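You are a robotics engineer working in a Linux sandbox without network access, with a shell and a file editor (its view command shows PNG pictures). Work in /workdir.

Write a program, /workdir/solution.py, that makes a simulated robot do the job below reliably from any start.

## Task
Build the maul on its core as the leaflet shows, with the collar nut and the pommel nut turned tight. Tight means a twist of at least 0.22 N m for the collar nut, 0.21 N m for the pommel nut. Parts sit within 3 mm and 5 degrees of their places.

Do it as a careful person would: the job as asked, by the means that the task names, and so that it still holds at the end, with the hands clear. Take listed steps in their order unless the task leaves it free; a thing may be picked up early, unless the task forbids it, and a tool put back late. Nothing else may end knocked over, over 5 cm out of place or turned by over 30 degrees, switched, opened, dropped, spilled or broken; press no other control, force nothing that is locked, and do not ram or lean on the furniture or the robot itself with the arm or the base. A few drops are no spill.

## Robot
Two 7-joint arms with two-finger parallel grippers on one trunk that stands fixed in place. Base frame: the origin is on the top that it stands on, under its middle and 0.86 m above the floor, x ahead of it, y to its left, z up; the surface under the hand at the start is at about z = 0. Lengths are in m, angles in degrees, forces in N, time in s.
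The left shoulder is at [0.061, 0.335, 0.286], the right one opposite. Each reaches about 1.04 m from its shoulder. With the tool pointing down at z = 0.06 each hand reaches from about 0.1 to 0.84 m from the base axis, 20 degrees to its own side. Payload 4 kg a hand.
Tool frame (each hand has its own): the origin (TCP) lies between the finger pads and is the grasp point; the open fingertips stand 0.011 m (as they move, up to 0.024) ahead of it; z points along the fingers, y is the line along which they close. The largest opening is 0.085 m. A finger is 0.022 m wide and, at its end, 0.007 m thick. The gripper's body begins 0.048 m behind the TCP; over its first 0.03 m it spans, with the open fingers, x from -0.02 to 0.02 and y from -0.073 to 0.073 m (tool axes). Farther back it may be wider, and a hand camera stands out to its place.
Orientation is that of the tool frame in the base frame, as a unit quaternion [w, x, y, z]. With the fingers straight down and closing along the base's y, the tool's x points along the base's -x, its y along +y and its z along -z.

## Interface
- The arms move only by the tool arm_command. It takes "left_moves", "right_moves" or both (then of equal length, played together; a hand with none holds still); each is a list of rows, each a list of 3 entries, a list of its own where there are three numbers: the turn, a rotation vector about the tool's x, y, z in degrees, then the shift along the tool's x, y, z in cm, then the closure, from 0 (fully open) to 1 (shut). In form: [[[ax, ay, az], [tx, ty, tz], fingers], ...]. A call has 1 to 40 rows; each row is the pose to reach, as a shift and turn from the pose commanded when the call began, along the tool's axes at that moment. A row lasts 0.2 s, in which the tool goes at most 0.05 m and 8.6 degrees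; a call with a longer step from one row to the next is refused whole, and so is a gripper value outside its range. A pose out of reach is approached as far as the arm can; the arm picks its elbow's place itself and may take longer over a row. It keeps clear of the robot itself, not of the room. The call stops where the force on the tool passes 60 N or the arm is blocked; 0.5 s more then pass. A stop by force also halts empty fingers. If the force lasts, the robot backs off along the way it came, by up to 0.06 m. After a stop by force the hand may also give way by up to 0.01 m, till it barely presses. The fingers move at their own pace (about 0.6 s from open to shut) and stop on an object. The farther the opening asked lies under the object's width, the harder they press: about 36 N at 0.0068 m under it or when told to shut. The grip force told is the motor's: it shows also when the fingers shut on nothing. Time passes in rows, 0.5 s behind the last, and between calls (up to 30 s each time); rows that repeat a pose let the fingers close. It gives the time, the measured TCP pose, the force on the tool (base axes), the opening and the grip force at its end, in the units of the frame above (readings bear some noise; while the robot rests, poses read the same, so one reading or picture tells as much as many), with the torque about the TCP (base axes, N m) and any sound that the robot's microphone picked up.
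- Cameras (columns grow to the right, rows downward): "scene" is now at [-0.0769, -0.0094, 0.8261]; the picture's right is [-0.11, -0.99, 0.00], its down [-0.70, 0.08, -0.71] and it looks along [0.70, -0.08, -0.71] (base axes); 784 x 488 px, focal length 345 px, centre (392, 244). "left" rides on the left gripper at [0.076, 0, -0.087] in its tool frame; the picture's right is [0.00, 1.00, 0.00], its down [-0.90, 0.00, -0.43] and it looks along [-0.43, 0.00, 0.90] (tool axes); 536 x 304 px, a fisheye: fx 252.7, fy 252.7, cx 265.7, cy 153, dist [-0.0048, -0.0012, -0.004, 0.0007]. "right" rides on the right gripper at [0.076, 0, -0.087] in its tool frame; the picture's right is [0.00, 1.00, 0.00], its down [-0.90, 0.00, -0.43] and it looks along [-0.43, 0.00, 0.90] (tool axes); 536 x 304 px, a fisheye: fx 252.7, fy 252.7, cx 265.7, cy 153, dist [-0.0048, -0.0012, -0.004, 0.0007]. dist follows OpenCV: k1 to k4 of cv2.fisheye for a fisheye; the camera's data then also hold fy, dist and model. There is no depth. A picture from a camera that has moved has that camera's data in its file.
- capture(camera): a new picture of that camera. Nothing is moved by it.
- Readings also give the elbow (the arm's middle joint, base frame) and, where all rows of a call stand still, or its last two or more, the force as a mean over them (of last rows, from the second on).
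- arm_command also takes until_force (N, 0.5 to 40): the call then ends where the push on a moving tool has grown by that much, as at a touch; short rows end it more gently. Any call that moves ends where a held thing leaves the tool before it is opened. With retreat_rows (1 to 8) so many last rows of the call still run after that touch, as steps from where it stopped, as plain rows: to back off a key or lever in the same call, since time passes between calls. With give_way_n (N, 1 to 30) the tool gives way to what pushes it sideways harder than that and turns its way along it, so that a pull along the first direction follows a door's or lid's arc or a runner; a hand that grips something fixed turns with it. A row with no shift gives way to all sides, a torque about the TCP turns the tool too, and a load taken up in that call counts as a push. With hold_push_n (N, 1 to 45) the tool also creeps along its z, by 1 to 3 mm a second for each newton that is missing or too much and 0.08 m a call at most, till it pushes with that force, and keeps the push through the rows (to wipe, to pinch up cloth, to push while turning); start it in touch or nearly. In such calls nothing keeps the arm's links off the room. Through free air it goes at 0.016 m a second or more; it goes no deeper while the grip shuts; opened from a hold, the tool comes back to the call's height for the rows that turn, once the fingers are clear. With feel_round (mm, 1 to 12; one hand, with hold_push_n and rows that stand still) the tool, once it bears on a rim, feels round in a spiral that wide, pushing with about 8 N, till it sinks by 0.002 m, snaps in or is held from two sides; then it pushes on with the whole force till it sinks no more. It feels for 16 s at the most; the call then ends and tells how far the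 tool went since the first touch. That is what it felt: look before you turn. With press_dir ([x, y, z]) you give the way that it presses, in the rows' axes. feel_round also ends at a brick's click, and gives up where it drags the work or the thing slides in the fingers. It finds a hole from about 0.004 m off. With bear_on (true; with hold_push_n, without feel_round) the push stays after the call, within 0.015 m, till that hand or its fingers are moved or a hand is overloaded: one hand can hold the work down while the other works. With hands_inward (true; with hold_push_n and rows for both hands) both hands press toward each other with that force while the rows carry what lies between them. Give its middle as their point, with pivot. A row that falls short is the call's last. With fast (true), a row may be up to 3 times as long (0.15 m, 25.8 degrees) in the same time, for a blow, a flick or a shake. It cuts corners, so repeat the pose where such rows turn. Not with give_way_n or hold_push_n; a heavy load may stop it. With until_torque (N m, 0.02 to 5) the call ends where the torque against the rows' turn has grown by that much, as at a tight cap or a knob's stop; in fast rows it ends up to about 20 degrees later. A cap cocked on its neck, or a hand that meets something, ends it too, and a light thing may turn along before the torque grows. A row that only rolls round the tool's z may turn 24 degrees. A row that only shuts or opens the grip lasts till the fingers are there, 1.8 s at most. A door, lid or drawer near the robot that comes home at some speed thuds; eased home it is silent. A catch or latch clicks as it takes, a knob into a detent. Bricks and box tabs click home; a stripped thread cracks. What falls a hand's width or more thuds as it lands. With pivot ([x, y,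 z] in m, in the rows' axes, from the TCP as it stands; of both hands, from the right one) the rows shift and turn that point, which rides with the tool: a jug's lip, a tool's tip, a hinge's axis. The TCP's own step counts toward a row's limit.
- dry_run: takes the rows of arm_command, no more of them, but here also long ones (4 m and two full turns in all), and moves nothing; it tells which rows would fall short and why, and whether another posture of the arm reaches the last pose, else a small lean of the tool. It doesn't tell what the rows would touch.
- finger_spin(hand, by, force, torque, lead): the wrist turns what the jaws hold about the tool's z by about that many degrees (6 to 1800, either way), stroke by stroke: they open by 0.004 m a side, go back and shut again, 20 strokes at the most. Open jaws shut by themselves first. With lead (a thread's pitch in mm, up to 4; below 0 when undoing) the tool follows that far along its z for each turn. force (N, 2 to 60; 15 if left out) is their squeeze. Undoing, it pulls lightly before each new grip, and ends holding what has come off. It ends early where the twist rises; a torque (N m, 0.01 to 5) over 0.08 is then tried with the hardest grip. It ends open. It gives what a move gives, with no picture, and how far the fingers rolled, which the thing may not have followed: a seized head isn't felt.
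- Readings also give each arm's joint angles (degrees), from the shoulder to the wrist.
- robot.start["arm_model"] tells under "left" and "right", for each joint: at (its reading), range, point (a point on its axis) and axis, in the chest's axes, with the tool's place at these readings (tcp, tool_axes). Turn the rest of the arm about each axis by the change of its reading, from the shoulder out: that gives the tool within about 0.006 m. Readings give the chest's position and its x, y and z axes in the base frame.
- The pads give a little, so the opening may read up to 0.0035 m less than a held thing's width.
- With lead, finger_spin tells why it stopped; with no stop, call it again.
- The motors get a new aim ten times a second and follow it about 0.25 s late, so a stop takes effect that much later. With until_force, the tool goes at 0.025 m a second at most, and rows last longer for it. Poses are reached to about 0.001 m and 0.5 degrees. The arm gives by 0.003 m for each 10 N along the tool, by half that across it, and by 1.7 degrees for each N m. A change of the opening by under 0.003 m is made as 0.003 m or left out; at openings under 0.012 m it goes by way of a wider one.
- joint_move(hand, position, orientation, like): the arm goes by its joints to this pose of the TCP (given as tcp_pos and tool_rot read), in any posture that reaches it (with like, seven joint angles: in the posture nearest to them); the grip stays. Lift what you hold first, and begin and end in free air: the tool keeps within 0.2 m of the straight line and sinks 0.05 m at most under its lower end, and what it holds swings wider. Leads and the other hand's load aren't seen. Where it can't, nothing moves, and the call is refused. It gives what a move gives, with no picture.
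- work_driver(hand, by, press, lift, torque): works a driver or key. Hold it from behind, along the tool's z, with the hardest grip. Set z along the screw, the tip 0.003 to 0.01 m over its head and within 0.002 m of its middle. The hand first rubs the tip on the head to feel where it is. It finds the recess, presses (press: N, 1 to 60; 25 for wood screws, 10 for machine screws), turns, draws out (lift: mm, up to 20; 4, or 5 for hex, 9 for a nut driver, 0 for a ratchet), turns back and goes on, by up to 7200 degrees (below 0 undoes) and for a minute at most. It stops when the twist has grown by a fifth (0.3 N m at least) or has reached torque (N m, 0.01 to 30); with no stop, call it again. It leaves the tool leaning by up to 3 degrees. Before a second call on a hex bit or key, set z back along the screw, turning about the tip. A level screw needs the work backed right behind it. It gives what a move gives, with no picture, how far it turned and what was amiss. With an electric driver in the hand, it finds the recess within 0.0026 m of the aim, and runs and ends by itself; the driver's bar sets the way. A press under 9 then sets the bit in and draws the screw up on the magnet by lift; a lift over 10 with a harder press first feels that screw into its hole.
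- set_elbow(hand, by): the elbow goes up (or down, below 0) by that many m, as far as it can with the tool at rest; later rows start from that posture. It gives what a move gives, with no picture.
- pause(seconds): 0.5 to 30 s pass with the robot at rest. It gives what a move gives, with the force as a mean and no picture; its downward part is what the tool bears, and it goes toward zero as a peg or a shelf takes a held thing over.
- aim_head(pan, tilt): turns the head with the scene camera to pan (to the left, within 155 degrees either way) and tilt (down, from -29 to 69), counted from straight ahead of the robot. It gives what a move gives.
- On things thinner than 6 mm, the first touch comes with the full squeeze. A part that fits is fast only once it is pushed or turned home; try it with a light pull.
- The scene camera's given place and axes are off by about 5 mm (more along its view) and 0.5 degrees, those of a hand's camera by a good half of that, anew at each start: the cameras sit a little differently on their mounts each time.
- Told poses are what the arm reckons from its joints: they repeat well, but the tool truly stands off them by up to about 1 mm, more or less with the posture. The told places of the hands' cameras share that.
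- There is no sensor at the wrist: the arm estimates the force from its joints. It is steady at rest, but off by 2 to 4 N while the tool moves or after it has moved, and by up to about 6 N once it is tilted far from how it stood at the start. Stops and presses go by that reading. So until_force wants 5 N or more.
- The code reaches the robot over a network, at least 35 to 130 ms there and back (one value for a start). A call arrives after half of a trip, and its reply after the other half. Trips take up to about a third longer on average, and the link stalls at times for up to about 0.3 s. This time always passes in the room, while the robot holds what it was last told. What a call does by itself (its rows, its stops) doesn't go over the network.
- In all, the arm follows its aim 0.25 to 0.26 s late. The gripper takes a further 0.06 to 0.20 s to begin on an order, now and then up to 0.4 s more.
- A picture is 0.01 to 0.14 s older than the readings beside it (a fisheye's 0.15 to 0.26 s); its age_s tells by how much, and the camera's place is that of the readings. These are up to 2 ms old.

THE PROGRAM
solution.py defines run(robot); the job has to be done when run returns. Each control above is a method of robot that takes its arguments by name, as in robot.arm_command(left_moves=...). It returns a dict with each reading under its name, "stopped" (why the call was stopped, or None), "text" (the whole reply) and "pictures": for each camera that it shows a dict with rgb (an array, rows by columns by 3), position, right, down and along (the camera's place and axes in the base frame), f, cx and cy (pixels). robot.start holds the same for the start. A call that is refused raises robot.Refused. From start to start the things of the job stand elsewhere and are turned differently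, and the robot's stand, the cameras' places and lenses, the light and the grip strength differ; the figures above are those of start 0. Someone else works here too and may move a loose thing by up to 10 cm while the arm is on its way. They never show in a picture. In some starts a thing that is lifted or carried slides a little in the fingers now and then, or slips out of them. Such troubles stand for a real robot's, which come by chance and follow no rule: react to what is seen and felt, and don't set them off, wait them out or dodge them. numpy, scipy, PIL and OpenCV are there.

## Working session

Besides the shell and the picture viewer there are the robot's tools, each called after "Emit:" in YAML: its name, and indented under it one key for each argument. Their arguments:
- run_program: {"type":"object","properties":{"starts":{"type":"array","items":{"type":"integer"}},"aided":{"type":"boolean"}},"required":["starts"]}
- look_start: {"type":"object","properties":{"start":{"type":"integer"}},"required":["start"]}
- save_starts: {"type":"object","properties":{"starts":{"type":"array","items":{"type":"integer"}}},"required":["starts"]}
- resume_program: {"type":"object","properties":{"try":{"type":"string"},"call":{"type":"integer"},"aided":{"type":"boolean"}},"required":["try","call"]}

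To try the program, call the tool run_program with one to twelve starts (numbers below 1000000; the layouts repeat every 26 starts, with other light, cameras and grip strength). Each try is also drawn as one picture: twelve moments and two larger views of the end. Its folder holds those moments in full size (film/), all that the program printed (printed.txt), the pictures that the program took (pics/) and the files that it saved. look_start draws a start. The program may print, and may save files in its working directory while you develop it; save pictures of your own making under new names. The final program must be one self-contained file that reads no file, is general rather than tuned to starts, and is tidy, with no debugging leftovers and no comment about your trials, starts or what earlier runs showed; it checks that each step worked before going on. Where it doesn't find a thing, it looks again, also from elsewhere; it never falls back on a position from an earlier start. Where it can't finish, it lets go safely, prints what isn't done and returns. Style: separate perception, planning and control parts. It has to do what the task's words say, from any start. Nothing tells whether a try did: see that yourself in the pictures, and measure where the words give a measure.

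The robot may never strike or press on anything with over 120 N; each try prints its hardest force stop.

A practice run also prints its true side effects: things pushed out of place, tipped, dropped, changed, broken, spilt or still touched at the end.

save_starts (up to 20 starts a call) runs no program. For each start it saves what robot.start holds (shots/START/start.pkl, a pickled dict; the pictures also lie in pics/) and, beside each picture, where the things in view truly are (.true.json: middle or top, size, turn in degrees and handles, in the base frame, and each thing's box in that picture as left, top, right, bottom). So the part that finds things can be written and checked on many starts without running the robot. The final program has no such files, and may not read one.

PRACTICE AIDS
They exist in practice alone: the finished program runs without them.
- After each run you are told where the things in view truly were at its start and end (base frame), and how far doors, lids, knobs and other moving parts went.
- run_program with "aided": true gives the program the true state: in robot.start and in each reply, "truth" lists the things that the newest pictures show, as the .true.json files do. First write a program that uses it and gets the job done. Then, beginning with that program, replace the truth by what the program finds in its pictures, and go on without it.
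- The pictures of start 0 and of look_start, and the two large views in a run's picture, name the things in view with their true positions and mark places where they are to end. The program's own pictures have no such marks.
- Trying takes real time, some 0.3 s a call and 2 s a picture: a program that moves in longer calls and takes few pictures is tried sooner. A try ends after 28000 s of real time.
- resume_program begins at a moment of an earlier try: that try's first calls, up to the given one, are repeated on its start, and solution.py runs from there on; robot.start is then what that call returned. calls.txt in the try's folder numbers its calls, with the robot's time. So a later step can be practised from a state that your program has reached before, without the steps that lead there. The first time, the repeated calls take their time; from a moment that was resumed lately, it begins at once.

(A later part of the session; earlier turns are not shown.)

```bash
cd /workdir && cat src/d_control.py && cat src/a_head.py
```

```text
# ======================================================================================
# Control
# ======================================================================================

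GIVE = 1.7  # degrees for each N m
TOUCH = 6.5  # N


class Setback(Exception):
    """A step didn't work."""


class Slip(Setback):
    """A held part has left the fingers."""


class Link:
    """The robot, with its newest readings."""

    def __init__(self, robot):
        self.robot, self.readings = robot, dict(robot.start)

    def call(self, control, **arguments):
        try:
            reply = getattr(self.robot, control)(**arguments)
        except self.robot.Refused as refusal:
            raise Setback(f"{control} was refused: {refusal}") from refusal
        self.readings.update(reply)
        return reply


class Hand:
    """An arm with its gripper and camera."""

    def __init__(self, link, side):
        self.link, self.side = link, side
        self.name = "left" if side == LEFT else "right"
        self.aim, self.opening = self.pose, WIDE  # as last commanded
        self.posture = None
        self.held = None  # the part between the fingers, in the tool frame
        self.mount_error = np.zeros(3)

    def reading(self, what):
        return np.array(self.link.readings[f"{self.name}_{what}"], float)

    @property
    def pose(self):
        return Pose(self.reading("tcp_pos"), Rotation.from_quat(np.roll(self.reading("tool_rot"), -1)).as_matrix())

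    @property
    def width(self):
        return float(self.reading("grip_width"))

    def shape(self, fingers_only=False):
        """The hand and what it holds, in the tool frame."""
        centres, radii = hand_shape(self.width, fingers_only)
        if self.held:
            radius = max(self.held.kind.height / 2, 0.005)
            rim = self.held.place + circle(self.held.kind.radius - radius)[::5] @ leaning(-self.held.axis).T
            centres, radii = np.vstack([centres, rim]), np.r_[radii, [radius] * len(rim)]
        return Balls(centres, radii)

    def follow(self, steps, loaded=False, **stops):
        """Goes through the poses and tells whether one of the stops ended the move.

        Rows count from the measured pose, which takes out the arm's error. A hand that is loaded
        is bent away from its aim, so its rows count from that aim.
        """
        closure = float(np.clip(1 - self.opening / WIDE, 0, 1))
        origin = self.aim if loaded else self.pose
        for first in range(0, len(steps), 40):
            chunk = steps[first:first + 40]
            rows = [[origin.turn_to(step).tolist(), (100 * origin.to_local(step.place)).tolist(), closure]
                    for step in chunk]
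            stopped = self.link.call("arm_command", **{f"{self.name}_moves": rows}, **stops)["stopped"]
            origin = self.aim = self.pose if stopped else chunk[-1]
            if self.held and self.width < 0.75 * self.held.kind.width:
                self.held = None
                raise Slip("it slipped out of the fingers")
            if stopped and not stops:
                raise Setback(f"the {self.name} hand was stopped: {stopped}")
            if stopped:
                return True
        return False

    def move(self, pose, step=0.04, loaded=False):
        self.follow((self.aim if loaded else self.pose).steps_to(pose, step), loaded)

    def settle(self, pose):
        """Goes to a pose and takes out what error remains."""
        self.move(pose)
        if np.linalg.norm(self.pose.place - pose.place) > 0.0006:
            self.move(pose)

    def feel(self, pose, step=0.0015):
        """Creeps toward a pose and tells whether it touched something on the way."""
        return self.follow(self.pose.steps_to(pose, step), until_force=TOUCH)

    def wriggle_down(self, pose, radii, depth):
        """Circles down through a pose, so that a bore finds the rod, and creeps on to a touch or to that depth."""
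        steps = helix(pose, radii, (0.001, -0.0025))
        steps += [pose.shifted(-UP * down) for down in np.linspace(0.003, depth, 10)]
        return self.follow(steps, until_force=TOUCH)

    def open(self, opening=WIDE):
        self.held, self.opening = None, opening
        self.follow([self.aim], loaded=True)

    def shut_on(self, kind):
        """Shuts the fingers and tells whether they stopped at that kind's width."""
        self.opening = 0.0
        self.follow([self.aim], loaded=True)
        return -0.005 < self.width - kind.width < 0.002

    def angle_from(self, pose):
        """How far the hand is turned about the upright from a pose, anticlockwise."""
        return (pose.axes @ pose.turn_to(self.pose))[2]

    def twist_since(self, unloaded):
        """The clockwise twist that the hand bears, by how far it has given way."""
        return -self.angle_from(unloaded) / GIVE

    def swing_to(self, posture, shift):
        """Goes by the joints to near a posture's rest pose, and tells whether it got there."""
        goal = rest_pose(self.side, posture).shifted(shift)
        try:
            self.link.call("joint_move", hand=self.name, position=goal.place.tolist(), like=POSTURES[posture],
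                           orientation=np.roll(Rotation.from_matrix(goal.axes).as_quat(), 1).tolist())
        except Setback:
            return False
        self.aim = self.pose
        return np.linalg.norm(self.pose.place - goal.place) < 0.02

    def take_posture(self, posture):
        """Changes between working from above and from beside, in free air over the hand's own side."""
        for shift in ([0, 0, 0], [0, 0, 0], [0, 0, 0.06], [0, 0.06 * self.side, 0.06], [-0.05, 0, 0.12]):
            if self.swing_to(posture, shift):
                self.posture = posture
                return
            self.swing_to(self.posture or "beside", shift)
        raise Setback(f"the {self.name} arm can't change its posture")

    def raise_elbow(self):
        if self.reading("elbow")[2] < 0.36:
            self.link.call("set_elbow", hand=self.name, by=0.1)

    def picture(self):
        self.link.call("pause", seconds=0.5)
        return self.link.call("capture", camera=self.name)["pictures"][self.name]


"""Builds the maul on its core: head, collar nut, grip rings, pommel washer and pommel nut.

Perception fits outlines of the known parts to the pictures of the hand cameras. Planning picks
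viewpoints, grasps and routes that are in reach and clear of everything seen. Control moves the
hands. The job joins the three and checks every step. Units are m, degrees and N, in the base frame.
"""
import itertools
import math
from dataclasses import dataclass
from typing import NamedTuple

import cv2
import numpy as np
from scipy import ndimage
from scipy.optimize import linear_sum_assignment
from scipy.spatial.transform import Rotation

# ======================================================================================
# Geometry
# ======================================================================================

MM = 0.001
UP = np.array([0.0, 0.0, 1.0])


def unit(vector):
    vector = np.asarray(vector, float)
    return vector / np.maximum(np.linalg.norm(vector, axis=-1, keepdims=True), 1e-12)


def at_height(point, z):
    return np.array([point[0], point[1], z])


def level_distance(a, b):
    return math.hypot(a[0] - b[0], a[1] - b[1])


def angle_between(a, b):
    return math.degrees(math.acos(np.clip(a @ b, -1, 1)))


def about_up(angle):
    return Rotation.from_euler("z", angle, degrees=True).as_matrix()


def leaning(axis):
    """The shortest turn that takes UP to this unit vector."""
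    cross = np.array([[0, 0, axis[0]], [0, 0, axis[1]], [-axis[0], -axis[1], 0]])
    return np.eye(3) + cross + cross @ cross / max(1 + axis[2], 1e-12)


def tool_axes(heading, pitch):
    """Fingers that lean by pitch from straight down toward heading, the camera on their upper side."""
    return Rotation.from_euler("ZY", [heading, -pitch], degrees=True).as_matrix() @ np.diag([1.0, -1.0, -1.0])


def circle(radius, z=0.0):
    angle = np.linspace(0, 2 * np.pi, 60, endpoint=False)
    return np.column_stack([radius * np.cos(angle), radius * np.sin(angle), np.full(60, z)])


class Pose(NamedTuple):
    place: np.ndarray
    axes: np.ndarray

    @staticmethod
    def placing(local, point, axes):
        """The pose with these axes whose point local lies at point."""
        return Pose(point - axes @ local, axes)

    def to_base(self, points):
        return self.place + np.asarray(points) @ self.axes.T

    def to_local(self, points):
        return (points - self.place) @ self.axes

    def shifted(self, shift):
        return Pose(self.place + shift, self.axes)

    def turn_to(self, other):
        return Rotation.from_matrix(self.axes.T @ other.axes).as_rotvec(degrees=True)

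    def steps_to(self, other, shift=0.04, turn=8.0):
        """Even steps along the straight way to another pose, none longer than shift and turn."""
        way, twist = other.place - self.place, self.turn_to(other)
        count = max(1, math.ceil(np.linalg.norm(way) / shift), math.ceil(np.linalg.norm(twist) / turn))
        return [Pose(self.place + way * t, self.axes @ Rotation.from_rotvec(twist * t, degrees=True).as_matrix())
                for t in np.arange(1, count + 1) / count]


# ======================================================================================
# The kit and the gripper
# ======================================================================================

class Kind:
    """A turned part.

    profile holds its circles as (radius, height) in mm from the foot up, and bore the radius of the
    hole in its top. colours holds (mean, spread) of the top's chroma relative to the bench.
    """

    def __init__(self, name, profile, bore=0.0, colours=(), domed=False):
        self.name, self.colours = name, colours
        profile = np.array(profile, float) * MM
        self.radius, self.height = profile.max(0)
        self.width = 2 * self.radius
        self.wall = profile[profile[:, 0] == self.radius, 1].max()
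        self.skin = np.vstack([circle(r, z - self.height / 2) for r, z in profile])
        self.rims = [circle(r, self.height / 2) for r in (profile[-1, 0], bore * MM) if r and not domed]


class Thread(NamedTuple):
    length: float  # from where a nut comes to rest on it down to the nut's seat
    pitch: float


def ring(name, width, height, bore, colours):
    r = width / 2
    return Kind(name, [(r - 0.4, 0), (r, 0.4), (r, height - 0.4), (r - 0.4, height)], bore, colours)


BRASS = [((0.07, 0.48, -0.15), (0.045, 0.11, 0.3)),
         ((-0.04, 0.45, 0.42), (0.06, 0.12, 0.1)),
         ((-0.18, 0.0, 0.55), (0.06, 0.3, 0.12))]
RAWHIDE = ring("rawhide ring", 56.3, 26, 6.2, [((-0.01, 0.06, 0.03), (0.04, 0.07, 0.15))])
HEAD_WASHER = ring("head washer", 52, 6, 6.2, BRASS)
COLLAR_NUT = Kind("collar nut", [(19, 0), (19, 12), (14.3, 24)], 6, BRASS)
YELLOW = ring("yellow grip ring", 28.2, 12, 5.2, [((-0.03, 0.38, 0.1), (0.035, 0.12, 0.18))])
RED = ring("red grip ring", 30.4, 12, 5.2, [((0.5, -0.35, -1.1), (0.22, 0.1, 0.35))])
BLUE = ring("blue grip ring", 33, 12, 5.2, [((-0.27, -0.38, 0.1), (0.04, 0.05, 0.2))])
GREEN = ring("green grip ring", 34.7, 12, 5.2, [((-0.37, -0.14, -0.68), (0.08, 0.07, 0.22))])
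PINK = ring("pink grip ring", 36.3, 12, 5.2, [((0.14, -0.39, -0.1), (0.06, 0.05, 0.18))])
POMMEL_WASHER = ring("pommel washer", 30, 6, 5.2, BRASS)
DOME = [(14.2 * math.cos(angle), 15 + 9 * math.sin(angle)) for angle in np.linspace(0, 1.53, 12)]
POMMEL_NUT = Kind("pommel nut", [(14.2, 0)] + DOME, colours=[((0.12, 0.55, -0.65), (0.06, 0.15, 0.35))], domed=True)
CORE_BASE = ring("core base", 58, 10, 0, BRASS)

HEAD = [RAWHIDE, RAWHIDE, RAWHIDE, HEAD_WASHER]
GRIP = [YELLOW, RED, BLUE, GREEN, PINK, GREEN, BLUE, RED, YELLOW]
LEAFLET_ORDER = HEAD + [COLLAR_NUT] + GRIP + [POMMEL_WASHER, POMMEL_NUT]

THREADS = {COLLAR_NUT: Thread(0.010, 0.00175), POMMEL_NUT: Thread(0.009, 0.0015)}

ROD_RADIUS = 0.005
ROD_TIP = 0.244
ROD_STEP = 0.108  # the rod is thicker below this height
BOARD_TOP = 0.008
SHEET_WIDTH, SHEET_LENGTH, SHEET_LEAN = 0.46, 0.31, math.radians(30)


@dataclass(eq=False)
class Body:
    """A part of some kind, by its middle and its axis."""
    kind: Kind
    place: np.ndarray
    axis: np.ndarray

    @staticmethod
    def standing(kind, point, z):
        return Body(kind, at_height(point, z + kind.height / 2), UP)

    @property
    def foot(self):
        return self.place - self.axis * self.kind.height / 2

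    def to_base(self, pose):
        return Body(self.kind, pose.to_base(self.place), pose.axes @ self.axis)

    def to_local(self, pose):
        return Body(self.kind, pose.to_local(self.place), self.axis @ pose.axes)

    def distance(self, points):
        along = (points - self.place) @ self.axis
        across = np.linalg.norm(points - self.place - along[..., None] * self.axis, axis=-1)
        outside = np.stack([across - self.kind.radius, abs(along) - self.kind.height / 2])
        return np.linalg.norm(np.maximum(outside, 0), axis=0) + np.minimum(outside.max(0), 0)


class Core:
    """The upright core with the parts that sit on it."""

    def __init__(self):
        self.place = None
        self.stack = [CORE_BASE]

    @property
    def top(self):
        return sum(kind.height for kind in self.stack)

    @property
    def missing(self):
        return LEAFLET_ORDER[len(self.stack) - 1:]

    def at(self, z):
        return at_height(self.place, z)

    def bodies(self, place):
        """The stacked parts and, last, the free length of the rod, for a core at this place."""
        r, length = ROD_RADIUS / MM, max(ROD_TIP - self.top, 2 * MM) / MM
        kinds = self.stack + [Kind("rod", [(r, 0), (r, length - 0.8), (r - 0.6, length)])]
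        feet = np.cumsum([0] + [kind.height for kind in self.stack])
        return [Body.standing(kind, place, z) for kind, z in zip(kinds, feet)]


WIDE = 0.085
PAD_HALF = 0.011
PAD_THICKNESS = 0.0075
PAD_EDGES = MM * np.array([[(-10.7, 42.5, -22), (-10.7, 42.5, 6)], [(-7, 42.5, 10.3), (7, 42.5, 10.3)],
                           [(11, 43.5, 7.1), (11, 49, 7.1)], [(11, 49.7, 6), (11, 49.7, -22)],
                           [(11, 44.5, -27), (11, 49, -27)]])  # of an open finger, as its camera sees them


def fingertip(opening):
    """How far the fingertips stand ahead of the TCP."""
    return float(np.interp(opening, [0.01, 0.03, 0.04, 0.056, 0.066, WIDE],
                           [0.025, 0.0241, 0.0233, 0.0202, 0.0181, 0.0115]))


class Balls(NamedTuple):
    """A shape made of balls."""
    centres: np.ndarray
    radii: np.ndarray

    def to_base(self, pose):
        return Balls(pose.to_base(self.centres), self.radii)

    def distance(self, points):
        return (np.linalg.norm(points[..., None, :] - self.centres, axis=-1) - self.radii).min(-1)


def hand_shape(opening, fingers_only=False):
    """Fingers, body, camera and wrist in the tool frame."""
    y, z = opening / 2, fingertip(opening)
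    half = [(x, y + 0.0037, z - back, 0.0037) for x in (-0.008, 0, 0.008) for back in (0.003, 0.011, 0.019, 0.027)]
    half += [(0, y + 0.009, z - 0.02, 0.008), (0, y + 0.014, z - 0.046, 0.018)]
    if not fingers_only:
        half += [(0, 0.04 + opening / 8, -0.055, 0.022), (0, 0.015, -0.068, 0.02), (-0.04, 0.015, -0.092, 0.021),
                 (0.082, 0.01, -0.098, 0.022), (0.082, 0.03, -0.098, 0.022), (0, 0, -0.115, 0.04)]
        half += [(0, 0, -back, 0.048) for back in (0.16, 0.2, 0.24, 0.28, 0.32)]
    balls = np.vstack([half, np.array(half) * [1, -1, 1, 1]])
    return Balls(balls[:, :3], balls[:, 3])
```

```bash
cd /workdir && cat src/b_perception.py
```

```text
# ======================================================================================
# Perception
# ======================================================================================

CELL = 0.0015
BENCH = np.stack(np.meshgrid(np.arange(0.33, 0.96, CELL), np.arange(-0.62, 0.58, CELL), indexing="ij"), -1)
COARSE_TO_FINE = (3, 3, 2, 2, 1, 1, 1, 0, 0, 0, 0, 0)
CHANCE = 0.25  # the share of an outline that clutter alone may match
SURE = 0.33  # the share that tells a thing is there
FIXED = 1e-6


def sample(image, pixels):
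    pixels = np.asarray(pixels, np.float32)
    found = cv2.remap(image, pixels.reshape(-1, pixels.shape[-2], 2), None, cv2.INTER_LINEAR)
    return found.reshape(pixels.shape[:-1] + image.shape[2:])


def chroma(rgb):
    """Red over green, green over blue and green itself, as logarithms."""
    red, green, blue = np.moveaxis(np.log(np.asarray(rgb, float) + 4), -1, 0)
    return np.stack([red - green, green - blue, green], -1)


def edge_field(rgb, clear):
    """Edges as vectors at twice their normal's angle: about 1 long on any distinct edge, 0 off it."""
    lab = cv2.cvtColor(rgb.astype(np.float32) / 255, cv2.COLOR_RGB2Lab)
    lab = cv2.GaussianBlur(lab * np.float32([1, 1.5, 1.5]), (0, 0), 0.8)
    field = (((cv2.Scharr(lab, -1, 1, 0) + 1j * cv2.Scharr(lab, -1, 0, 1)) / 32) ** 2).sum(-1)
    field *= clear / (cv2.dilate(abs(field), np.ones((3, 3))) + 9 * np.median(abs(field[clear > 0])) + 1e-6)
    return np.dstack([field.real, field.imag])


class View:
    """A picture of a fisheye hand camera, with the camera's pose."""

    def __init__(self, picture, shift=0.0):
        self.rgb = np.asarray(picture["rgb"])
        axes = Rotation.from_matrix(np.column_stack([picture[k] for k in ("right", "down", "along")]))
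        self.pose = Pose(np.array(picture["position"], float) + shift, axes.as_matrix())
        self.focal = np.array([picture["f"], picture["fy"]])
        self.centre = np.array([picture["cx"], picture["cy"]])
        self.bend = np.r_[1, picture["dist"]][::-1]
        self.clear = np.ones(self.rgb.shape[:2], np.float32)
        self._edges = {}
        self._bench = None

    @property
    def eye(self):
        return self.pose.place

    def project(self, points):
        local = self.pose.to_local(points)
        across = np.maximum(np.hypot(local[..., 0], local[..., 1]), 1e-12)
        angle = np.arctan2(across, local[..., 2])
        scale = angle * np.polyval(self.bend, angle ** 2) / across
        return local[..., :2] * scale[..., None] * self.focal + self.centre

    def moved(self, pose):
        """The same picture as if taken from another pose."""
        view = object.__new__(View)
        view.__dict__.update(self.__dict__, pose=pose)
        return view

    def seen_from(self, frame):
        return self.moved(Pose(frame.to_local(self.eye), frame.axes.T @ self.pose.axes))

    def hide(self, points):
        """Leaves out of all matching what the hull of these points covers."""
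        cv2.fillConvexPoly(self.clear, cv2.convexHull(np.int32(np.round(self.project(points)))), 0)
        self._edges.clear()

    def hide_balls(self, balls):
        for centre, radius in zip(*balls):
            if unit(self.pose.to_local(centre))[2] > 0.3:
                self.hide(centre + circle(radius) @ leaning(unit(self.eye - centre)).T)

    def shows(self, point, radius=0.015):
        return sample(self.clear, self.project(point + circle(radius))).min() > 0.99

    def edges(self, blur):
        if blur not in self._edges:
            self._edges[blur] = (cv2.GaussianBlur(self.edges(0), (0, 0), blur) * math.hypot(1, blur) if blur
                                 else edge_field(self.rgb, self.clear))
        return self._edges[blur]

    def from_above(self, z):
        """The picture laid out over the bench at height z, and where that is valid."""
        pixels = self.project(np.dstack([BENCH, np.full(BENCH.shape[:2], z)]))
        return sample(self.rgb, pixels), sample(self.clear, pixels) > 0.99

    def colour(self, rgb):
        """Chroma relative to the wooden bench, which takes out exposure and colour cast."""
        if self._bench is None:
            plan, valid = self.from_above(0.0)
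            shades = chroma(plan[valid & (abs(BENCH - [0.66, 0]) < [0.21, 0.53]).all(-1)])
            self._bench = np.median(shades[shades[:, 2] >= np.percentile(shades[:, 2], 60)], 0)
        return chroma(rgb) - self._bench


def along_loop(loop, eye):
    """Points and tangents along a closed line, about three pixels apart."""
    loop = np.vstack([loop, loop[:1]])
    run = np.r_[0, np.cumsum(np.linalg.norm(np.diff(unit(loop - eye), axis=0), axis=1))]
    at = np.interp(np.linspace(0, run[-1], int(run[-1] / 0.012) + 4, endpoint=False), run, np.arange(len(run)))
    step = np.diff(loop, axis=0)[at.astype(int)]
    return loop[at.astype(int)] + step * (at % 1)[:, None], unit(step)


def outline(body, eye):
    """Points and tangents of the edges that a body shows: its silhouette, top rim and bore."""
    kind, frame = body.kind, Pose(body.place, leaning(body.axis))
    eye = frame.to_local(eye)
    seen = (eye - kind.skin) @ leaning(unit(eye))
    hull = cv2.convexHull(np.float32(1000 * seen[:, :2] / seen[:, 2:]), returnPoints=False).ravel()
    points, tangents = along_loop(kind.skin[hull], eye)
    if kind.rims and unit(eye - UP * kind.height / 2)[2] > 0.2:
        on_top = eye + (points - eye) * (kind.height / 2 - eye[2]) / (points[:, 2:] - eye[2])
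        apart = np.hypot(on_top[:, 0], on_top[:, 1]) > kind.rims[0][0, 0] + 0.01 * np.linalg.norm(eye)
        curves = [(points[apart], tangents[apart])] + [along_loop(rim, eye) for rim in kind.rims]
        points, tangents = (np.vstack(part) for part in zip(*curves))
    return frame.to_base(points), tangents @ frame.axes.T


def match(edges, views, place, axis, changes, blur):
    """How many outline points lie on picture edges after each small change, and how many are in sight.

    A change is a shift along x, y, z and a turn about x and y.
    """
    matched, in_sight = 0.0, 0.0
    for view in views:
        points, tangents = edges(place, axis, view.eye)
        ways = ([tangents] + [np.broadcast_to(way, points.shape) for way in np.eye(3)]
                + [np.cross(way, points - place) for way in np.eye(3)[:2]])
        pixels = view.project(points)
        slopes = (view.project(points + 1e-5 * np.array(ways)) - pixels) / 1e-5
        twice = 2 * np.arctan2(slopes[0, :, 0], -slopes[0, :, 1])
        found = sample(view.edges(blur), pixels + np.tensordot(changes, slopes[1:], 1))
        matched = matched + found.reshape(len(changes), -1) @ np.column_stack([np.cos(twice), np.sin(twice)]).ravel()
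        in_sight += sample(view.clear, pixels).sum()
    return matched, in_sight


class Fit(NamedTuple):
    place: np.ndarray
    axis: np.ndarray
    share: float  # of the outline that lies on picture edges
    evidence: float  # outline points matched beyond chance


def by_evidence(found):
    return found.evidence


def fit(edges, views, place, axis, shift, tilt, blurs=COARSE_TO_FINE):
    """Lays an outline onto the pictures' edges by a narrowing search round a guess.

    edges(place, axis, eye) gives the outline; shift and tilt tell how uncertain the guess is.
    """
    def changed(change):
        return place + change[:3], Rotation.from_rotvec([change[3], change[4], 0]).apply(axis)

    random = np.random.default_rng(0)
    spread = np.r_[np.broadcast_to(shift, 3), np.radians([tilt, tilt])]
    mean, cloud = np.zeros(5), np.eye(5)
    for blur in blurs:
        steps = random.standard_normal((150, 5)) @ np.linalg.cholesky(cloud).T
        steps = np.vstack([steps, -steps])
        matched, _ = match(edges, views, *changed(mean * spread), steps * spread, blur)
        best = steps[np.argsort(0.5 * ((mean + steps) ** 2).sum(1) - matched)[:24]]
        mean, cloud = mean + best.mean(0), 0.15 * cloud + 0.85 * best.T @ best / len(best)
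    found = changed(mean * spread)
    matched, in_sight = match(edges, views, *found, np.zeros((1, 5)), 0)
    return Fit(*found, matched[0] / max(in_sight, 15), matched[0] - CHANCE * in_sight)


def fit_body(body, views, shift, tilt=FIXED, blurs=COARSE_TO_FINE):
    return fit(lambda place, axis, eye: outline(Body(body.kind, place, axis), eye),
               views, body.place, body.axis, shift, tilt, blurs)


def fit_upright(bodies, views, shift):
    """Fits upright bodies as one; the fit's place is how far they are off."""
    def edges(offset, _, eye):
        curves = [outline(Body(body.kind, body.place + offset, UP), eye) for body in bodies]
        return [np.vstack(part) for part in zip(*curves)]

    return fit(edges, views, np.zeros(3), UP, shift, FIXED)


def mount_error(views):
    """How far a camera sits off its told place, from views in the tool frame of its open fingers."""
    ends = np.vstack([PAD_EDGES, PAD_EDGES * [1, -1, 1]])
    points = np.linspace(ends[:, 0], ends[:, 1], 10).reshape(-1, 3)
    tangents = np.tile(unit(ends[:, 1] - ends[:, 0]), (10, 1))
    found = fit(lambda place, *_: (place + points, tangents), views, np.zeros(3), UP, 0.004, FIXED,
                (5, 5) + COARSE_TO_FINE)
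    return -found.place


def round_spots(views, z, radii):
    """Places at height z where a circle of one of these radii shows, the clearest first."""
    row, column = np.mgrid[-24:25, -24:25]
    kernels = []
    for radius in [0.0056, *radii]:
        band = np.exp(-0.5 * (np.hypot(row, column) - radius / CELL) ** 2)
        kernels.append(band * np.exp(2j * np.arctan2(row, column)) / band.sum())
    peaks = []
    for view in views:
        plan, valid = view.from_above(z)
        field = edge_field(plan, valid & (np.linalg.norm(BENCH - view.eye[:2], axis=-1) < 0.9 * (view.eye[2] - z)))
        bore, *rims = [cv2.filter2D(field[..., 0], -1, k.real) + cv2.filter2D(field[..., 1], -1, k.imag)
                       for k in kernels]
        roundness = np.max(rims, 0) + 0.5 * np.maximum(bore, 0)
        peak = (roundness == ndimage.maximum_filter(roundness, 15)) & (roundness > 0.28)
        peaks += zip(roundness[peak], BENCH[peak])
    spots = []
    for _, spot in sorted(peaks, key=lambda peak: -peak[0]):
        if all(level_distance(spot, other) > 0.01 for other in spots):
            spots.append(at_height(spot, z))
    return spots


def colour_misfit(body, views):
    """By how many spreads the colour of the body's top is off its kind's."""
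    points = body.place + circle(0.01, body.kind.height / 2) @ leaning(body.axis).T
    shades = [np.median(view.colour(sample(view.rgb, view.project(points))), 0) for view in views]
    return np.mean([min(6, *(np.linalg.norm((shade - mean) / spread) for mean, spread in body.kind.colours))
                    for shade in shades])


class Sighting:
    """Something loose near a spot: how it lies, and how well it fits, if taken for each kind."""

    def __init__(self, spot, kinds, views):
        self.bodies, self.merits, fits = {}, {}, {}
        for kind in dict.fromkeys(kinds):
            guess = Body.standing(kind, spot, BOARD_TOP - 0.0015)
            if views and colour_misfit(guess, views) < 5.5:
                found = fit_body(guess, views, 0.003, 12)
                if found.share > CHANCE:
                    fits[kind], self.bodies[kind] = found, Body(kind, found.place, found.axis)
        for kind, found in fits.items():
            best = max(fits.values(), key=lambda other: other.evidence)
            self.merits[kind] = (best.share * found.evidence / best.evidence
                                 - 0.02 * colour_misfit(self.bodies[kind], views) ** 2)
        self.merit = max(self.merits.values(), default=0.0)

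    @property
    def body(self):
        return self.bodies[max(self.merits, key=self.merits.get)]


def find_loose(views, kinds, is_free):
    """Sightings of parts of these kinds, at the spots that is_free allows."""
    spots = filter(is_free, round_spots(views, 0.02, (0.014, 0.016, 0.018, 0.025, 0.027, 0.029)))
    sightings = [Sighting(spot, kinds, [v for v in views if unit(v.eye - spot)[2] > 0.7 and v.shows(spot)])
                 for spot in spots]
    kept = []
    for new in sorted(sightings, key=lambda sighting: -sighting.merit):
        if new.merit > CHANCE and all(old.body.distance(new.body.place) > 0.008 for old in kept):
            kept.append(new)
    return kept


def likeliest(kind, sightings, missing):
    """The clearest sighting that goes to this kind when all missing parts are shared out, or None."""
    merits = np.array([[max(s.merits.get(k, 0), 0) for s in sightings] for k in missing])
    pairs = [(merits[row, column], column) for row, column in zip(*linear_sum_assignment(-merits))
             if missing[row] is kind and merits[row, column] > max(0.2, 0.7 * sightings[column].merit)]
    return sightings[max(pairs)[1]] if pairs else None


def find_held(expected, closing, view, side_view=None):
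    """How a part lies between fingers that close along this line, or None.

    The grasp tells tilt and distance better than the hand's own view does; it takes a clear
    contradiction by the side view to change them.
    """
    def turned(angle):
        axis = Rotation.from_rotvec(closing * angle, degrees=True).apply(expected.axis)
        own = max((fit_body(Body(expected.kind, expected.place, axis), [view], shift) for shift in (0.0015, 0.004)),
                  key=by_evidence)
        ray = unit(own.place - view.eye)
        body = Body(expected.kind, own.place - ray * np.clip((own.place - expected.place) @ ray, -0.005, 0.005), axis)
        if own.share < SURE or not side_view:
            return 0.0, body if own.share >= SURE else None
        seen = fit_body(body, [side_view], (0.001, FIXED, 0.002))
        rise = seen.place[2] - body.place[2]
        if seen.share > SURE and abs(rise) > 0.0025:
            body.place = body.place + ray * rise / ray[2]
        return seen.share, body

    share, body = turned(0)
    if side_view and share < SURE:
        better, other = max(map(turned, (-32, -24, -16, -8, 8, 16, 24, 32)), key=lambda pair: pair[0])
        if better > max(share + 0.1, SURE):
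            return other
    return body


def find_on_rod(kind, core, view):
    """How far a part of this kind stands above the stack, or None if it isn't on the rod."""
    def fit_at(gap):
        return fit_body(Body.standing(kind, core.place, core.top + gap), [view], (0.0007, 0.0012, 0.001),
                        blurs=(1, 1, 0, 0))

    fits = [found for found in map(fit_at, np.arange(0, ROD_TIP - core.top - 0.004, 0.004))
            if found.share > SURE and found.evidence > 9]
    fits.append(fit_at(THREADS[kind].length if kind in THREADS else 0))
    found = max(fits, key=by_evidence)
    needed = 0.44 if kind is HEAD_WASHER else 0.22  # the ring under that washer matches much of its outline
    return found.place[2] - kind.height / 2 - core.top if found.share > needed else None


def landmarks(core, place):
    """What tells the core from afar: its uppermost wide disc and its rod."""
    *stacked, rod = core.bodies(place)
    return [[body for body in stacked if body.kind.radius > 0.025][-1], rod]


def find_core(views, core):
    """Where the core stands, or None."""
    disc = landmarks(core, np.zeros(3))[0]
    spots = round_spots(views, disc.place[2] + disc.kind.height / 2, (disc.kind.radius,))
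    fits = [(fit_upright(landmarks(core, spot), views, (0.003, 0.003, 0.001)), spot) for spot in spots]
    fits = [(found.evidence, spot + found.place) for found, spot in fits if found.share > CHANCE + 0.05]
    return max(fits, key=lambda pair: pair[0])[1] if fits else None


class Leaflet(NamedTuple):
    """The sheet that leans toward the robot: x points ahead from the middle of its foot, y along it."""
    foot: Pose
    half_width: float

    def covers(self, point):
        x, y, _ = self.foot.to_local(point)
        return x < 0 and abs(y) < self.half_width - x

    def distance(self, points):
        local, slope = self.foot.to_local(points), np.array([-math.sin(SHEET_LEAN), 0, math.cos(SHEET_LEAN)])
        nearest = np.clip(local @ slope, 0, SHEET_LENGTH)[..., None] * slope
        nearest[..., 1] = np.clip(local[..., 1], -self.half_width, self.half_width)
        return np.linalg.norm(local - nearest, axis=-1)


def find_leaflet(views):
    """The leaflet, from the straight far border of its grey paper, or None."""
    paper = np.zeros(BENCH.shape[:2], bool)
    for view in views:
        plan, valid = view.from_above(0.0)
        grey = (abs(view.colour(cv2.medianBlur(plan, 7)) - [-0.13, -0.24, 0.0]) < [0.07, 0.1, 0.35]).all(-1)
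        paper |= ndimage.binary_opening(grey & valid, np.ones((9, 31)))
    paper &= (abs(BENCH) < [0.62, 0.48]).all(-1)
    points = BENCH[ndimage.binary_propagation(paper & (BENCH[..., 0] < 0.38), mask=paper)]
    if len(points) < 1000:
        return None
    borders = []
    for axes in map(about_up, range(-35, 36)):
        local = points @ axes[:2, :2]
        far = np.percentile(local[:, 0], 99.5)
        borders.append((local[local[:, 0] > far - 0.012, 1], far, axes))
    along, far, axes = max(borders, key=lambda border: len(border[0]))
    middle, half = (along.max() + along.min()) / 2, (along.max() - along.min()) / 2
    return Leaflet(Pose(axes @ [far, middle, 0], axes), max(half, SHEET_WIDTH - half))
```

```bash
cd /workdir && cat src/c_planning.py; cat dev/mk.py; cat dev/hook.py; cat dev/sl; cat dev/rep.py
```

```text
# ======================================================================================
# Planning
# ======================================================================================

LEFT, RIGHT = 1, -1
WRIST_BEHIND = 0.31
REACH = 0.705  # from the shoulder to the wrist
POSTURES = {"above": [0, 20, 0, 80, 0, 60, 0], "beside": [-35, 45, -25, 100, 100, -75, -40]}


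def shoulder(side):
    return np.array([0.061, 0.335 * side, 0.286])


def wrist_offset(side, pose):
    return pose.to_base([0, 0, -WRIST_BEHIND]) - shoulder(side)


def in_reach(side, pose, stretch=0.0):
    return 0.3 < np.linalg.norm(wrist_offset(side, pose)) <= REACH + stretch


def pulled_in(side, pose):
    """The pose, shifted level toward the shoulder as far as the reach demands."""
    offset = wrist_offset(side, pose)
    excess = math.hypot(*offset[:2]) - math.sqrt(REACH ** 2 - offset[2] ** 2)
    return pose.shifted(-max(excess, 0) * unit(at_height(offset, 0)))


def heading_to(side, point):
    x, y, _ = point - shoulder(side)
    return math.degrees(math.atan2(y, x))


def rest_pose(side, posture):
    if posture == "above":
        return Pose(np.array([0.5, 0.35 * side, 0.36]), tool_axes(0, 20))
    return Pose(np.array([0.6, 0.3 * side, 0.32]), tool_axes(-78 * side, 80))


def side_pose(side, point, ahead, pitch=90):
    """A hand that comes from its own side, with point that far ahead of the TCP."""
    return Pose.placing([0, 0, ahead], point, tool_axes(-85 * side, pitch))


def clearance(shape, poses, obstacles):
    """The least gap between a hand at these poses and the obstacles; the fingers may be near the bench."""
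    centres = np.array([pose.to_base(shape.centres) for pose in poses])
    gaps = [np.where(shape.radii > 0.015, centres[..., 2] - BOARD_TOP, 1.0)]
    return (np.min(gaps + [thing.distance(centres) for thing in obstacles], 0) - shape.radii).min()


def plan_route(side, start, goal, shape, obstacles):
    """Steps to the goal: straight if that is clear, else over or round what is in the way."""
    ways = [[start, goal]]
    for z, aside in itertools.product((0.12, 0.31), (0, 0.12)):
        out, back = (pulled_in(side, pose.shifted([0, aside * side, max(z - pose.place[2], 0)]))
                     for pose in (start, goal))
        ways += [[start, out, goal], [start, back, goal], [start, out, back, goal]]
    enough = min(0.018, clearance(shape, [start, goal], obstacles)) - 0.002

    def steps(way, shift):
        return [step for a, b in zip(way, way[1:]) for step in a.steps_to(b, shift)]

    def worth(way):
        fine = steps(way, 0.015)
        return min(clearance(shape, fine, obstacles), enough), -len(fine)

    return steps(max(ways, key=worth), 0.04)


def plan_survey(side, round_number):
    """High viewpoints over a hand's half of the bench, other ones in each round."""
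    dx, dy = [(0, 0), (0.03, -0.08), (-0.05, 0.08)][round_number % 3]
    return [pulled_in(side, Pose(np.array([x + dx, (y + dy) * side - 0.03, 0.3]), tool_axes(0, 25)))
            for x, y in ((0.56, 0.35), (0.67, 0.22), (0.55, 0.1))]


def plan_close_views(side, point, obstacles):
    """Two low viewpoints that see a point on the bench from directions far apart."""
    found = []
    for turn, pitch, back, across in itertools.product((0, -35, 35), (25, 40), (0.025, 0.07, 0.11),
                                                       (-0.1, -0.05, 0, 0.05, 0.1)):
        heading = heading_to(side, point) + turn
        eye = at_height(point, 0.195) + about_up(heading) @ [-back, across, 0]
        pose = Pose.placing([0.076, 0, -0.087], eye, tool_axes(heading, pitch))
        off_middle = math.degrees(math.atan2(back, 0.18)) - (pitch - 25)
        if 5 < off_middle < 23 and in_reach(side, pose) and clearance(hand_shape(WIDE), [pose], obstacles) > 0.015:
            found.append((eye, pose, abs(turn) / 1500 + (pitch - 25) / 1500 + back / 5))
    pairs = [(min(level_distance(a[0], b[0]), 0.2) - a[2] - b[2], a[1], b[1])
             for a, b in itertools.combinations(found, 2)]
    return list(max(pairs, key=lambda pair: pair[0])[1:]) if pairs else []


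def support_height(part, points):
    """The height of what lies under points near a part; a tilted part leans on a board's edge."""
    tilt = math.acos(min(part.axis[2], 1))
    if tilt < math.radians(9):
        return np.full(len(points), BOARD_TOP if part.foot[2] > 0.003 else 0.0)
    edge = (BOARD_TOP - part.kind.radius * math.sin(tilt)) / math.tan(tilt)
    return np.where((part.foot - points) @ unit(at_height(part.axis, 0)) > edge - 0.002, BOARD_TOP, 0.0)


def upright_pose(held, foot, heading):
    """The hand's pose in which the part that it holds stands upright on foot."""
    axes = tool_axes(heading, math.degrees(math.atan2(held.axis[0], -held.axis[2])))
    return Pose.placing(held.foot, foot, leaning(axes @ held.axis).T @ axes)


def mounting_heading(side, held, core, stretch=0.0):
    """The heading, as near to facing the other hand as the reach allows, to put a part on the rod."""
    return next((-side * heading for heading in range(70, 25, -5)
                 if in_reach(side, upright_pose(held, core.at(ROD_TIP + 0.015), -side * heading), stretch)), None)


class Grasp(NamedTuple):
    pose: Pose
    opening: float


def plan_grasp(side, part, core, obstacles, shunned=()):
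    """A grasp across the part's wall, from which it can go onto the rod, or None."""
    kind, options = part.kind, []
    opening = kind.width + 0.014
    shape = hand_shape(opening)
    corners = np.array([(x, sign * (width / 2 + out), fingertip(width)) for x in (-PAD_HALF, PAD_HALF)
                        for sign in (-1, 1) for out in (0, PAD_THICKNESS) for width in (opening, kind.width)])
    for turn, pitch in itertools.product(range(-100, 101, 10), range(10, 51, 5)):
        heading = turn - 20 * side
        pad_end = [-0.006 * min(pitch / 25, 1), 0, fingertip(kind.width)]
        pose = Pose.placing(pad_end, part.foot, leaning(part.axis) @ tool_axes(heading, pitch))
        tips = pose.to_base(corners)
        raised = max((support_height(part, tips) - tips[:, 2]).max() / part.axis[2] + min(kind.wall / 8, 0.002), 0)
        pose = pose.shifted(part.axis * raised)
        poses = [pose.shifted(part.axis * out) for out in (0, 0.015, 0.03, kind.height + 0.025)]
        if not all(in_reach(side, p) for p in poses) or mounting_heading(side, part.to_local(pose), core) is None:
            continue
        gap, overlap = clearance(shape, poses, obstacles), kind.wall - raised
        if gap > 0 and overlap > 0.001:
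            cost = (abs(pitch - 13) / 20 + abs(heading - heading_to(side, part.place)) / 150
                    + 300 * max(0.007 - gap, 0) + 0.012 / overlap
                    + sum(np.linalg.norm(pose.turn_to(other)) < 25 for other in shunned))
            options.append((cost, Grasp(pose, opening)))
    return min(options, key=lambda option: option[0])[1] if options else None


def orbit(pose, centre, angle):
    """The pose, turned about the upright line through centre."""
    return Pose(centre + about_up(angle) @ (pose.place - centre), about_up(angle) @ pose.axes)


def arc(pose, centre, first, last):
    """Steps of an orbit from one angle to another."""
    return [orbit(pose, centre, angle) for angle in np.linspace(first, last, math.ceil(abs(last - first) / 8) + 1)]


def helix(pose, radii, heights, turns=5):
    """Steps round the upright through a pose; radii and heights each give the first and the last."""
    return [pose.shifted(about_up(60 * n) @ [radius, 0, z])
            for n, (radius, z) in enumerate(np.linspace(*zip(radii, heights), 6 * turns))]


def plan_sweep(side, pose, centre, shape, obstacles):
    """How far a hand can orbit from this pose: (clockwise as a negative angle, anticlockwise)."""
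    def free(angle):
        turned = orbit(pose, centre, angle)
        return abs(angle) <= 70 and in_reach(side, turned) and clearance(shape, [turned], obstacles) > 0.012

    return [max(itertools.takewhile(free, itertools.count(step, step)), key=abs, default=0) for step in (-2, 2)]


"""mk.py [final | STOP [try step]]"""
import sys,glob,pickle,base64
s=''.join(open(f).read() for f in sorted(glob.glob('/workdir/src/[a-e]_*.py')))
a=sys.argv[1:]
if a[:1]!=['final']:
    s+=open('/workdir/dev/hook.py').read()+f"STOP={a[0] if a else 99}\nRESUME=None\n"
    if len(a)>2:
        b=open(f'/workdir/runs/{a[1]}/state{int(a[2]):02d}.pkl','rb').read(); print('resume at call',pickle.loads(b)['n'])
        s+=f"RESUME=pickle.loads(base64.b64decode({base64.b64encode(b)!r}))\n"
    if len(a) in (2,4): s+=open(a[-1]).read()
compile(s,'s','exec'); open('/workdir/solution.py','w').write(s)


# ---------------- DEV HOOKS
import pickle, time, base64, traceback, sys, zlib
np.set_printoptions(suppress=True, linewidth=220, precision=2)
_L = open('log.txt', 'w')
class _S: verbose = 0; sh = []; n = 0; truth = []; job = None; pic = 0; t = 0; all = {}
def log(*a): print(f'[{_S.n} {_S.t:.0f}]', *a, file=_L, flush=True)
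_print = print
def _true(place, name=None):
    c = [t for t in _S.truth if name is None or t['name'] == name]
    return min(c, key=lambda t: np.linalg.norm(t['centre'] - place), default=None)
def _cmp(b):
    t = _true(b.place, b.kind.name); tl = math.degrees(math.acos(min(1, b.axis[2])))
    return f"{b.kind.name} {b.place*1e3} tilt {tl:.1f}" + (f" ERR {(b.place - t['centre'])*1e3} ttilt {t['tilt']}" if t else '')
_call = Link.call
def call(self, control, **k):
    r = _call(self, control, **k); _S.n += 1; _S.t = self.readings['time']
    if r.get('truth'): _S.truth = r['truth']
    ex = [l for l in r['text'].split('\n') if not l.startswith(('time', 'left_', 'right_', 'chest', 'head p', 'left joints', 'right joints'))]
    if ex and control not in ('capture', 'pause'): log('   *', control, [x for x in k if 'moves' in x or 'until' in x], ' | '.join(ex).replace("the force on the tool changed by as much as was asked; the commanded pose now lies on the row's line, as far along as the tool got", 'TOUCH')[:200])
    c = _true(np.zeros(3), 'maul core') if r.get('truth') else None
    if c and (_S.verbose or 2 <= c['tilt'] < 60):
        near = [f"{t['name']} {np.array(t['centre'])*1e3} {t['tilt']}" for t in _S.truth if t is not c and level_distance(t['centre'], c['centre']) < 0.03][-2:]
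        log('   CORE', control, np.array(c['centre']) * 1e3, 'tilt', c['tilt'], near if _S.verbose else '')
    return r
Link.call = call
def wrap(owner, name, after=None, before=None):
    f = getattr(owner, name) if owner else globals()[name]
    def g(*a, **k):
        if before: before(*a, **k)
        r = f(*a, **k)
        if after: after(r, *a, **k)
        return r
    setattr(owner, name, g) if owner else globals().__setitem__(name, g)
def _view(v, job, hand, picture, pose):
    _S.pic += 1; v.id = _S.pic
    who = [f.name for f in traceback.extract_stack() if f.name not in ('g', 'look', '_view', '<listcomp>')][-2:]
    o = job.other(hand)
    d = dict(pic=picture, tool=tuple(pose), mount=hand.mount_error, width=hand.width, truth=_S.truth, who=who, side=hand.side, clear=np.packbits(v.clear > 0), n=_S.n,
             other=(tuple(o.pose), o.width, o.posture), core=job.core.place, stack=len(job.core.stack), held=[h.held and (h.held.kind.name, h.held.place, h.held.axis) for h in (hand, o)])
    pickle.dump(d, open(f'v{_S.pic:03d}.pkl', 'wb'))
wrap(Job, 'view_of', _view)
def _fit(r, body, views, *a, **k):
    who = sys._getframe(2).f_code.co_name
    if who in ('fit_at', 'turned') or who == '<genexpr>': _S.sh.append(r.share)
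    if who in ('pick', 'reach_nut'): log(' ', who, [getattr(v, 'id', 0) for v in views], f'{r.share:.2f}', _cmp(Body(body.kind, r.place, r.axis)), 'moved', (r.place - body.place) * 1e3)
wrap(None, 'fit_body', _fit)
def _fu(r, bodies, views, *a):
    who = sys._getframe(2).f_code.co_name; t = _true(np.zeros(3), 'maul core')
    if who in ('locate_tip', 'side_view'): log(' ', who, [getattr(v, 'id', 0) for v in views], f'{r.share:.2f}', r.place * 1e3, 'ERR', t and (bodies[-1].place + r.place - t['centre'])[:2] * 1e3, t and t['tilt'])
wrap(None, 'fit_upright', _fu)
def _pg(r, side, part, *a):
    if r:
        h = part.to_local(r.pose); log('  grasp pitch', round(math.degrees(math.atan2(h.axis[0], -h.axis[2]))), 'head', round(math.degrees(math.atan2(r.pose.axes[1, 0], r.pose.axes[0, 0]))), 'foot', h.foot * 1e3)
wrap(None, 'plan_grasp', _pg)
wrap(Job, 'inspect', lambda r, *a: log('  inspect', [v.id for v in r[1]], _cmp(r[0])))
wrap(Hand, 'feel', lambda r, h, pose, **k: log('  feel', h.name, r, 'off', (h.pose.place - pose.place) * 1e3, 'F', h.reading('force'), h.held and _cmp(h.held.to_base(h.pose))))
wrap(Hand, 'shut_on', lambda r, h, kind: log('  shut', h.name, r, h.width, h.reading('grip_force'), 'q', h.reading('joint angles').round()))
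def _hr(r, kind, core, w):
    t = _true(core.at(core.top + 0.03), kind.name); log('  gap', r and round(r * 1e3, 1), 'true', t and f"{(t['foot_top_z'][0] - core.top) * 1e3:.0f} tilt {t['tilt']} {(t['centre'] - core.place)[:2] * 1e3}", 'view', w.id, 'shares', np.array([_S.sh[-1], max(_S.sh[:-1], default=0)])); _S.sh=[]
wrap(None, 'find_on_rod', _hr)
def _fh(r, e, c, v, s=None): log('  locate_held', [x.id for x in (s, v) if x], np.array(_S.sh[:3]), r and _cmp(r), 'moved', r and (r.place - e.place) * 1e3, r and round(angle_between(r.axis, e.axis))); _S.sh = []
wrap(None, 'find_held', _fh)
def _rel(name):
    j = _S.job; n = _true(j.core.at(.2), name); c = _true(j.core.at(.2), 'maul core')
    return n and c and f"rel {(n['yaw'] - c['yaw']) % 360} core {c['yaw']} {c['tilt']} z {n['foot_top_z'][0]} {n['tilt']}"
def _tw(r, h, u):
    j = _S.job; o = j.other(h)
    if _S.tw != _S.n: log(f"  twist {r:.2f} T {-h.reading('ft_torque')[2]:.2f} turner T {o.reading('ft_torque')[2]:.2f} give {o.angle_from(o.aim):.2f} w {o.width}", _rel(j.core.missing[0].name))
    _S.tw = _S.n
_S.tw = 0
wrap(Hand, 'twist_since', _tw)
wrap(Job, 'run_down', lambda r, j, h, o, k, *a: log('  run_down', r, _rel(k.name)))
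wrap(Job, 'withdraw', None, lambda j: j.core.place is not None and log('  FINAL collar', _rel('collar nut'), 'pommel', _rel('pommel nut')))
wrap(Hand, 'wriggle_down', lambda r, h, pose, *a: log('  wriggle', h.name, r, 'off', (h.pose.place - pose.place) * 1e3, 'F', h.reading('force'), h.held and _cmp(h.held.to_base(h.pose))))
wrap(Hand, 'swing_to', lambda r, h, *a: r or log('  PRINT swing refused', h.name, a, h.reading('joint angles')))
_KINDS = {k.name: k for k in LEAFLET_ORDER + [CORE_BASE]}
def _pb(b): return (b.kind.name, b.place, b.axis)
def _ub(t): return Body(_KINDS[t[0]], t[1], t[2])
def _state(job):
    return dict(n=_S.n, core=job.core.place, stack=len(job.core.stack), leaflet=(tuple(job.leaflet.foot), job.leaflet.half_width),
        hands=[(h.opening, h.posture, h.mount_error) for h in (job.left, job.right)],
        sight={s: [([_pb(b) for b in x.bodies.values()], {k.name: m for k, m in x.merits.items()}) for x in v] for s, v in job.sightings.items()})
def _restore(job, d):
    job.core.place = d['core']; job.core.stack = [CORE_BASE] + LEAFLET_ORDER[:d['stack'] - 1]; job.leaflet = Leaflet(Pose(*d['leaflet'][0]), d['leaflet'][1]); _S.n = d['n']
    for h, x in zip((job.left, job.right), d['hands']): h.opening, h.posture, h.mount_error = x
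    for s, v in d['sight'].items():
        for bodies, merits in v:
            x = Sighting(None, [], []); x.bodies = {_KINDS[b[0]]: _ub(b) for b in bodies}; x.merits = {_KINDS[k]: m for k, m in merits.items()}; x.merit = max(merits.values()); job.sightings[s].append(x)
_S.step = 0
def stepper(name):
    f = getattr(Job, name)
    def g(job, *a):
        _S.job = job; _S.step += 1
        if RESUME and _S.step < RESUME['step']: return
        if RESUME and _S.step == RESUME['step']: _restore(job, RESUME)
        if _S.step > STOP: raise Setback('dev stop')
        if _S.step > 1: pickle.dump(dict(_state(job), step=_S.step), open(f'state{_S.step:02d}.pkl', 'wb'))
        log('STEP', _S.step, name, a and a[1].name, time.strftime('%H:%M:%S'))
        return f(job, *a)
    setattr(Job, name, g)
for _n in ('get_ready', 'mount', 'screw_home'): stepper(_n)
def print(*a, **k):
    _print(*a, **k)
    if not k: log('PRINT', *a)
_run = run
def run(robot):
    try: _run(robot)
    except Exception: log('CRASH', traceback.format_exc()); _print('CRASH')
    log('END', time.strftime('%H:%M:%S'))
#!/usr/bin/env bash
# sl run step pattern
awk "/STEP $2 /,/STEP $(($2+1)) /" /workdir/runs/$1/log.txt | grep -E "${3:-.}" | sed -E 's/ (yellow|red|blue|green|pink) grip ring| rawhide ring| (pommel|head|collar) (washer|nut)//; s/ +/ /g; s/\[ /[/g; s/ \]/]/g' | cut -c1-${4:-170}
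def rep(f,*pairs):
    f='/workdir/src/'+[x for x in __import__('os').listdir('/workdir/src') if x.startswith(f)][0]; s=open(f).read()
    for a,b in zip(pairs[::2],pairs[1::2]):
        assert s.count(a)==1,(s.count(a),a)
        s=s.replace(a,b)
    open(f,'w').write(s)
```

```bash
cd /workdir && ls runs | tail -15; for s in 6 9 13; do echo == $s; grep -E "FINAL|run_down|PRINT" runs/017_start$s/log.txt | cut -c1-200; done; cd dev; ./sl 017_start9 7 "twist|run_down|gap" | tail -12;  ./sl 017_start9 19 "twist|run_down|gap" | tail -12
```

```text
014_start3
015_start1
015_start3
015_start4
015_start8
016_start1
017_start1
017_start12
017_start13
017_start14
017_start16
017_start3
017_start6
017_start9
018_start9
== 6
[441 776]   run_down True rel 140.0 core 39.0 0 z 0.094 0
[1102 1779]   run_down False None
[1111 1788] PRINT pommel nut: it isn't home yet
[1142 1835]   run_down True None
[1151 1843] PRINT The maul is built and both nuts are tight.
[1151 1843]   FINAL collar rel 140.0 core 31.0 0 z 0.094 0 pommel None
== 9
[374 651]   run_down True rel 124.0 core 63.0 0 z 0.094 0
[900 1422]   run_down True None
[909 1431] PRINT The maul is built and both nuts are tight.
[909 1431]   FINAL collar rel 125.0 core 58.0 0 z 0.094 0 pommel None
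== 13
[413 696]   run_down True rel 279.0 core 61.0 0 z 0.094 0
[715 1074] PRINT green grip ring: it doesn't go onto the rod
[1108 1680]   run_down True None
[1119 1691] PRINT The maul is built and both nuts are tight.
[1119 1691]   FINAL collar rel 279.0 core 59.0 0 z 0.094 0 pommel None
[330 552] twist -0.07 T -0.23 turner T 0.16 give -0.07 w 0.0368 rel 218.0 core 70.0 0 z 0.098 0
[334 561] twist -0.04 T -0.17 turner T 0.08 give -0.06 w 0.0376 rel 121.0 core 70.0 0 z 0.097 0
[339 573] twist 0.04 T -0.11 turner T 0.19 give -0.37 w 0.038 rel 24.0 core 69.0 0 z 0.097 0
[344 584] twist -0.00 T -0.04 turner T 0.02 give -0.16 w 0.0372 rel 284.0 core 69.0 0 z 0.096 0
[348 594] twist -0.03 T 0.05 turner T -0.03 give -0.27 w 0.0372 rel 187.0 core 69.0 0 z 0.096 0
[353 606] twist 0.03 T -0.15 turner T -0.09 give 0.17 w 0.038 rel 93.0 core 66.0 0 z 0.095 0
[358 616] twist -0.00 T -0.00 turner T -0.11 give -0.45 w 0.0376 rel 355.0 core 65.0 0 z 0.095 0
[363 627] twist -0.07 T -0.03 turner T 0.01 give -0.32 w 0.0368 rel 258.0 core 63.0 0 z 0.094 0
[368 639] twist 0.08 T -0.02 turner T 0.06 give -0.25 w 0.0372 rel 161.0 core 64.0 0 z 0.094 0
[373 650] twist 0.54 T 0.37 turner T 0.25 give 0.82 w 0.038 rel 125.0 core 62.0 0 z 0.094 0
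[374 651] run_down True rel 124.0 core 63.0 0 z 0.094 0
[383 659] gap -1.0 true -0 tilt 0 [-0.9 0.8] view 54 shares [0.04 0.37]
[860 1331] twist -0.03 T 0.10 turner T 0.17 give 0.05 w 0.0288 None
[864 1342] twist -0.07 T -0.01 turner T 0.10 give -0.00 w 0.0288 None
[869 1353] twist 0.11 T -0.00 turner T 0.28 give -0.25 w 0.028 None
[874 1365] twist -0.11 T 0.06 turner T 0.29 give 0.03 w 0.0288 None
[878 1376] twist -0.08 T 0.15 turner T 0.07 give 0.16 w 0.0288 None
[883 1387] twist -0.03 T 0.31 turner T 0.16 give 0.08 w 0.028 None
[888 1399] twist 0.03 T -0.02 turner T 0.08 give -0.09 w 0.0288 None
[893 1411] twist 0.13 T 0.31 turner T 0.39 give 0.48 w 0.0288 None
[898 1420] twist 0.25 T -0.21 turner T 0.03 give 0.00 w 0.028 None
[899 1421] twist 0.75 T 0.34 turner T 0.52 give 1.22 w 0.028 None
[900 1422] run_down True None
[909 1431] gap -0.2 true None view 160 shares [0.11 0.5]
```

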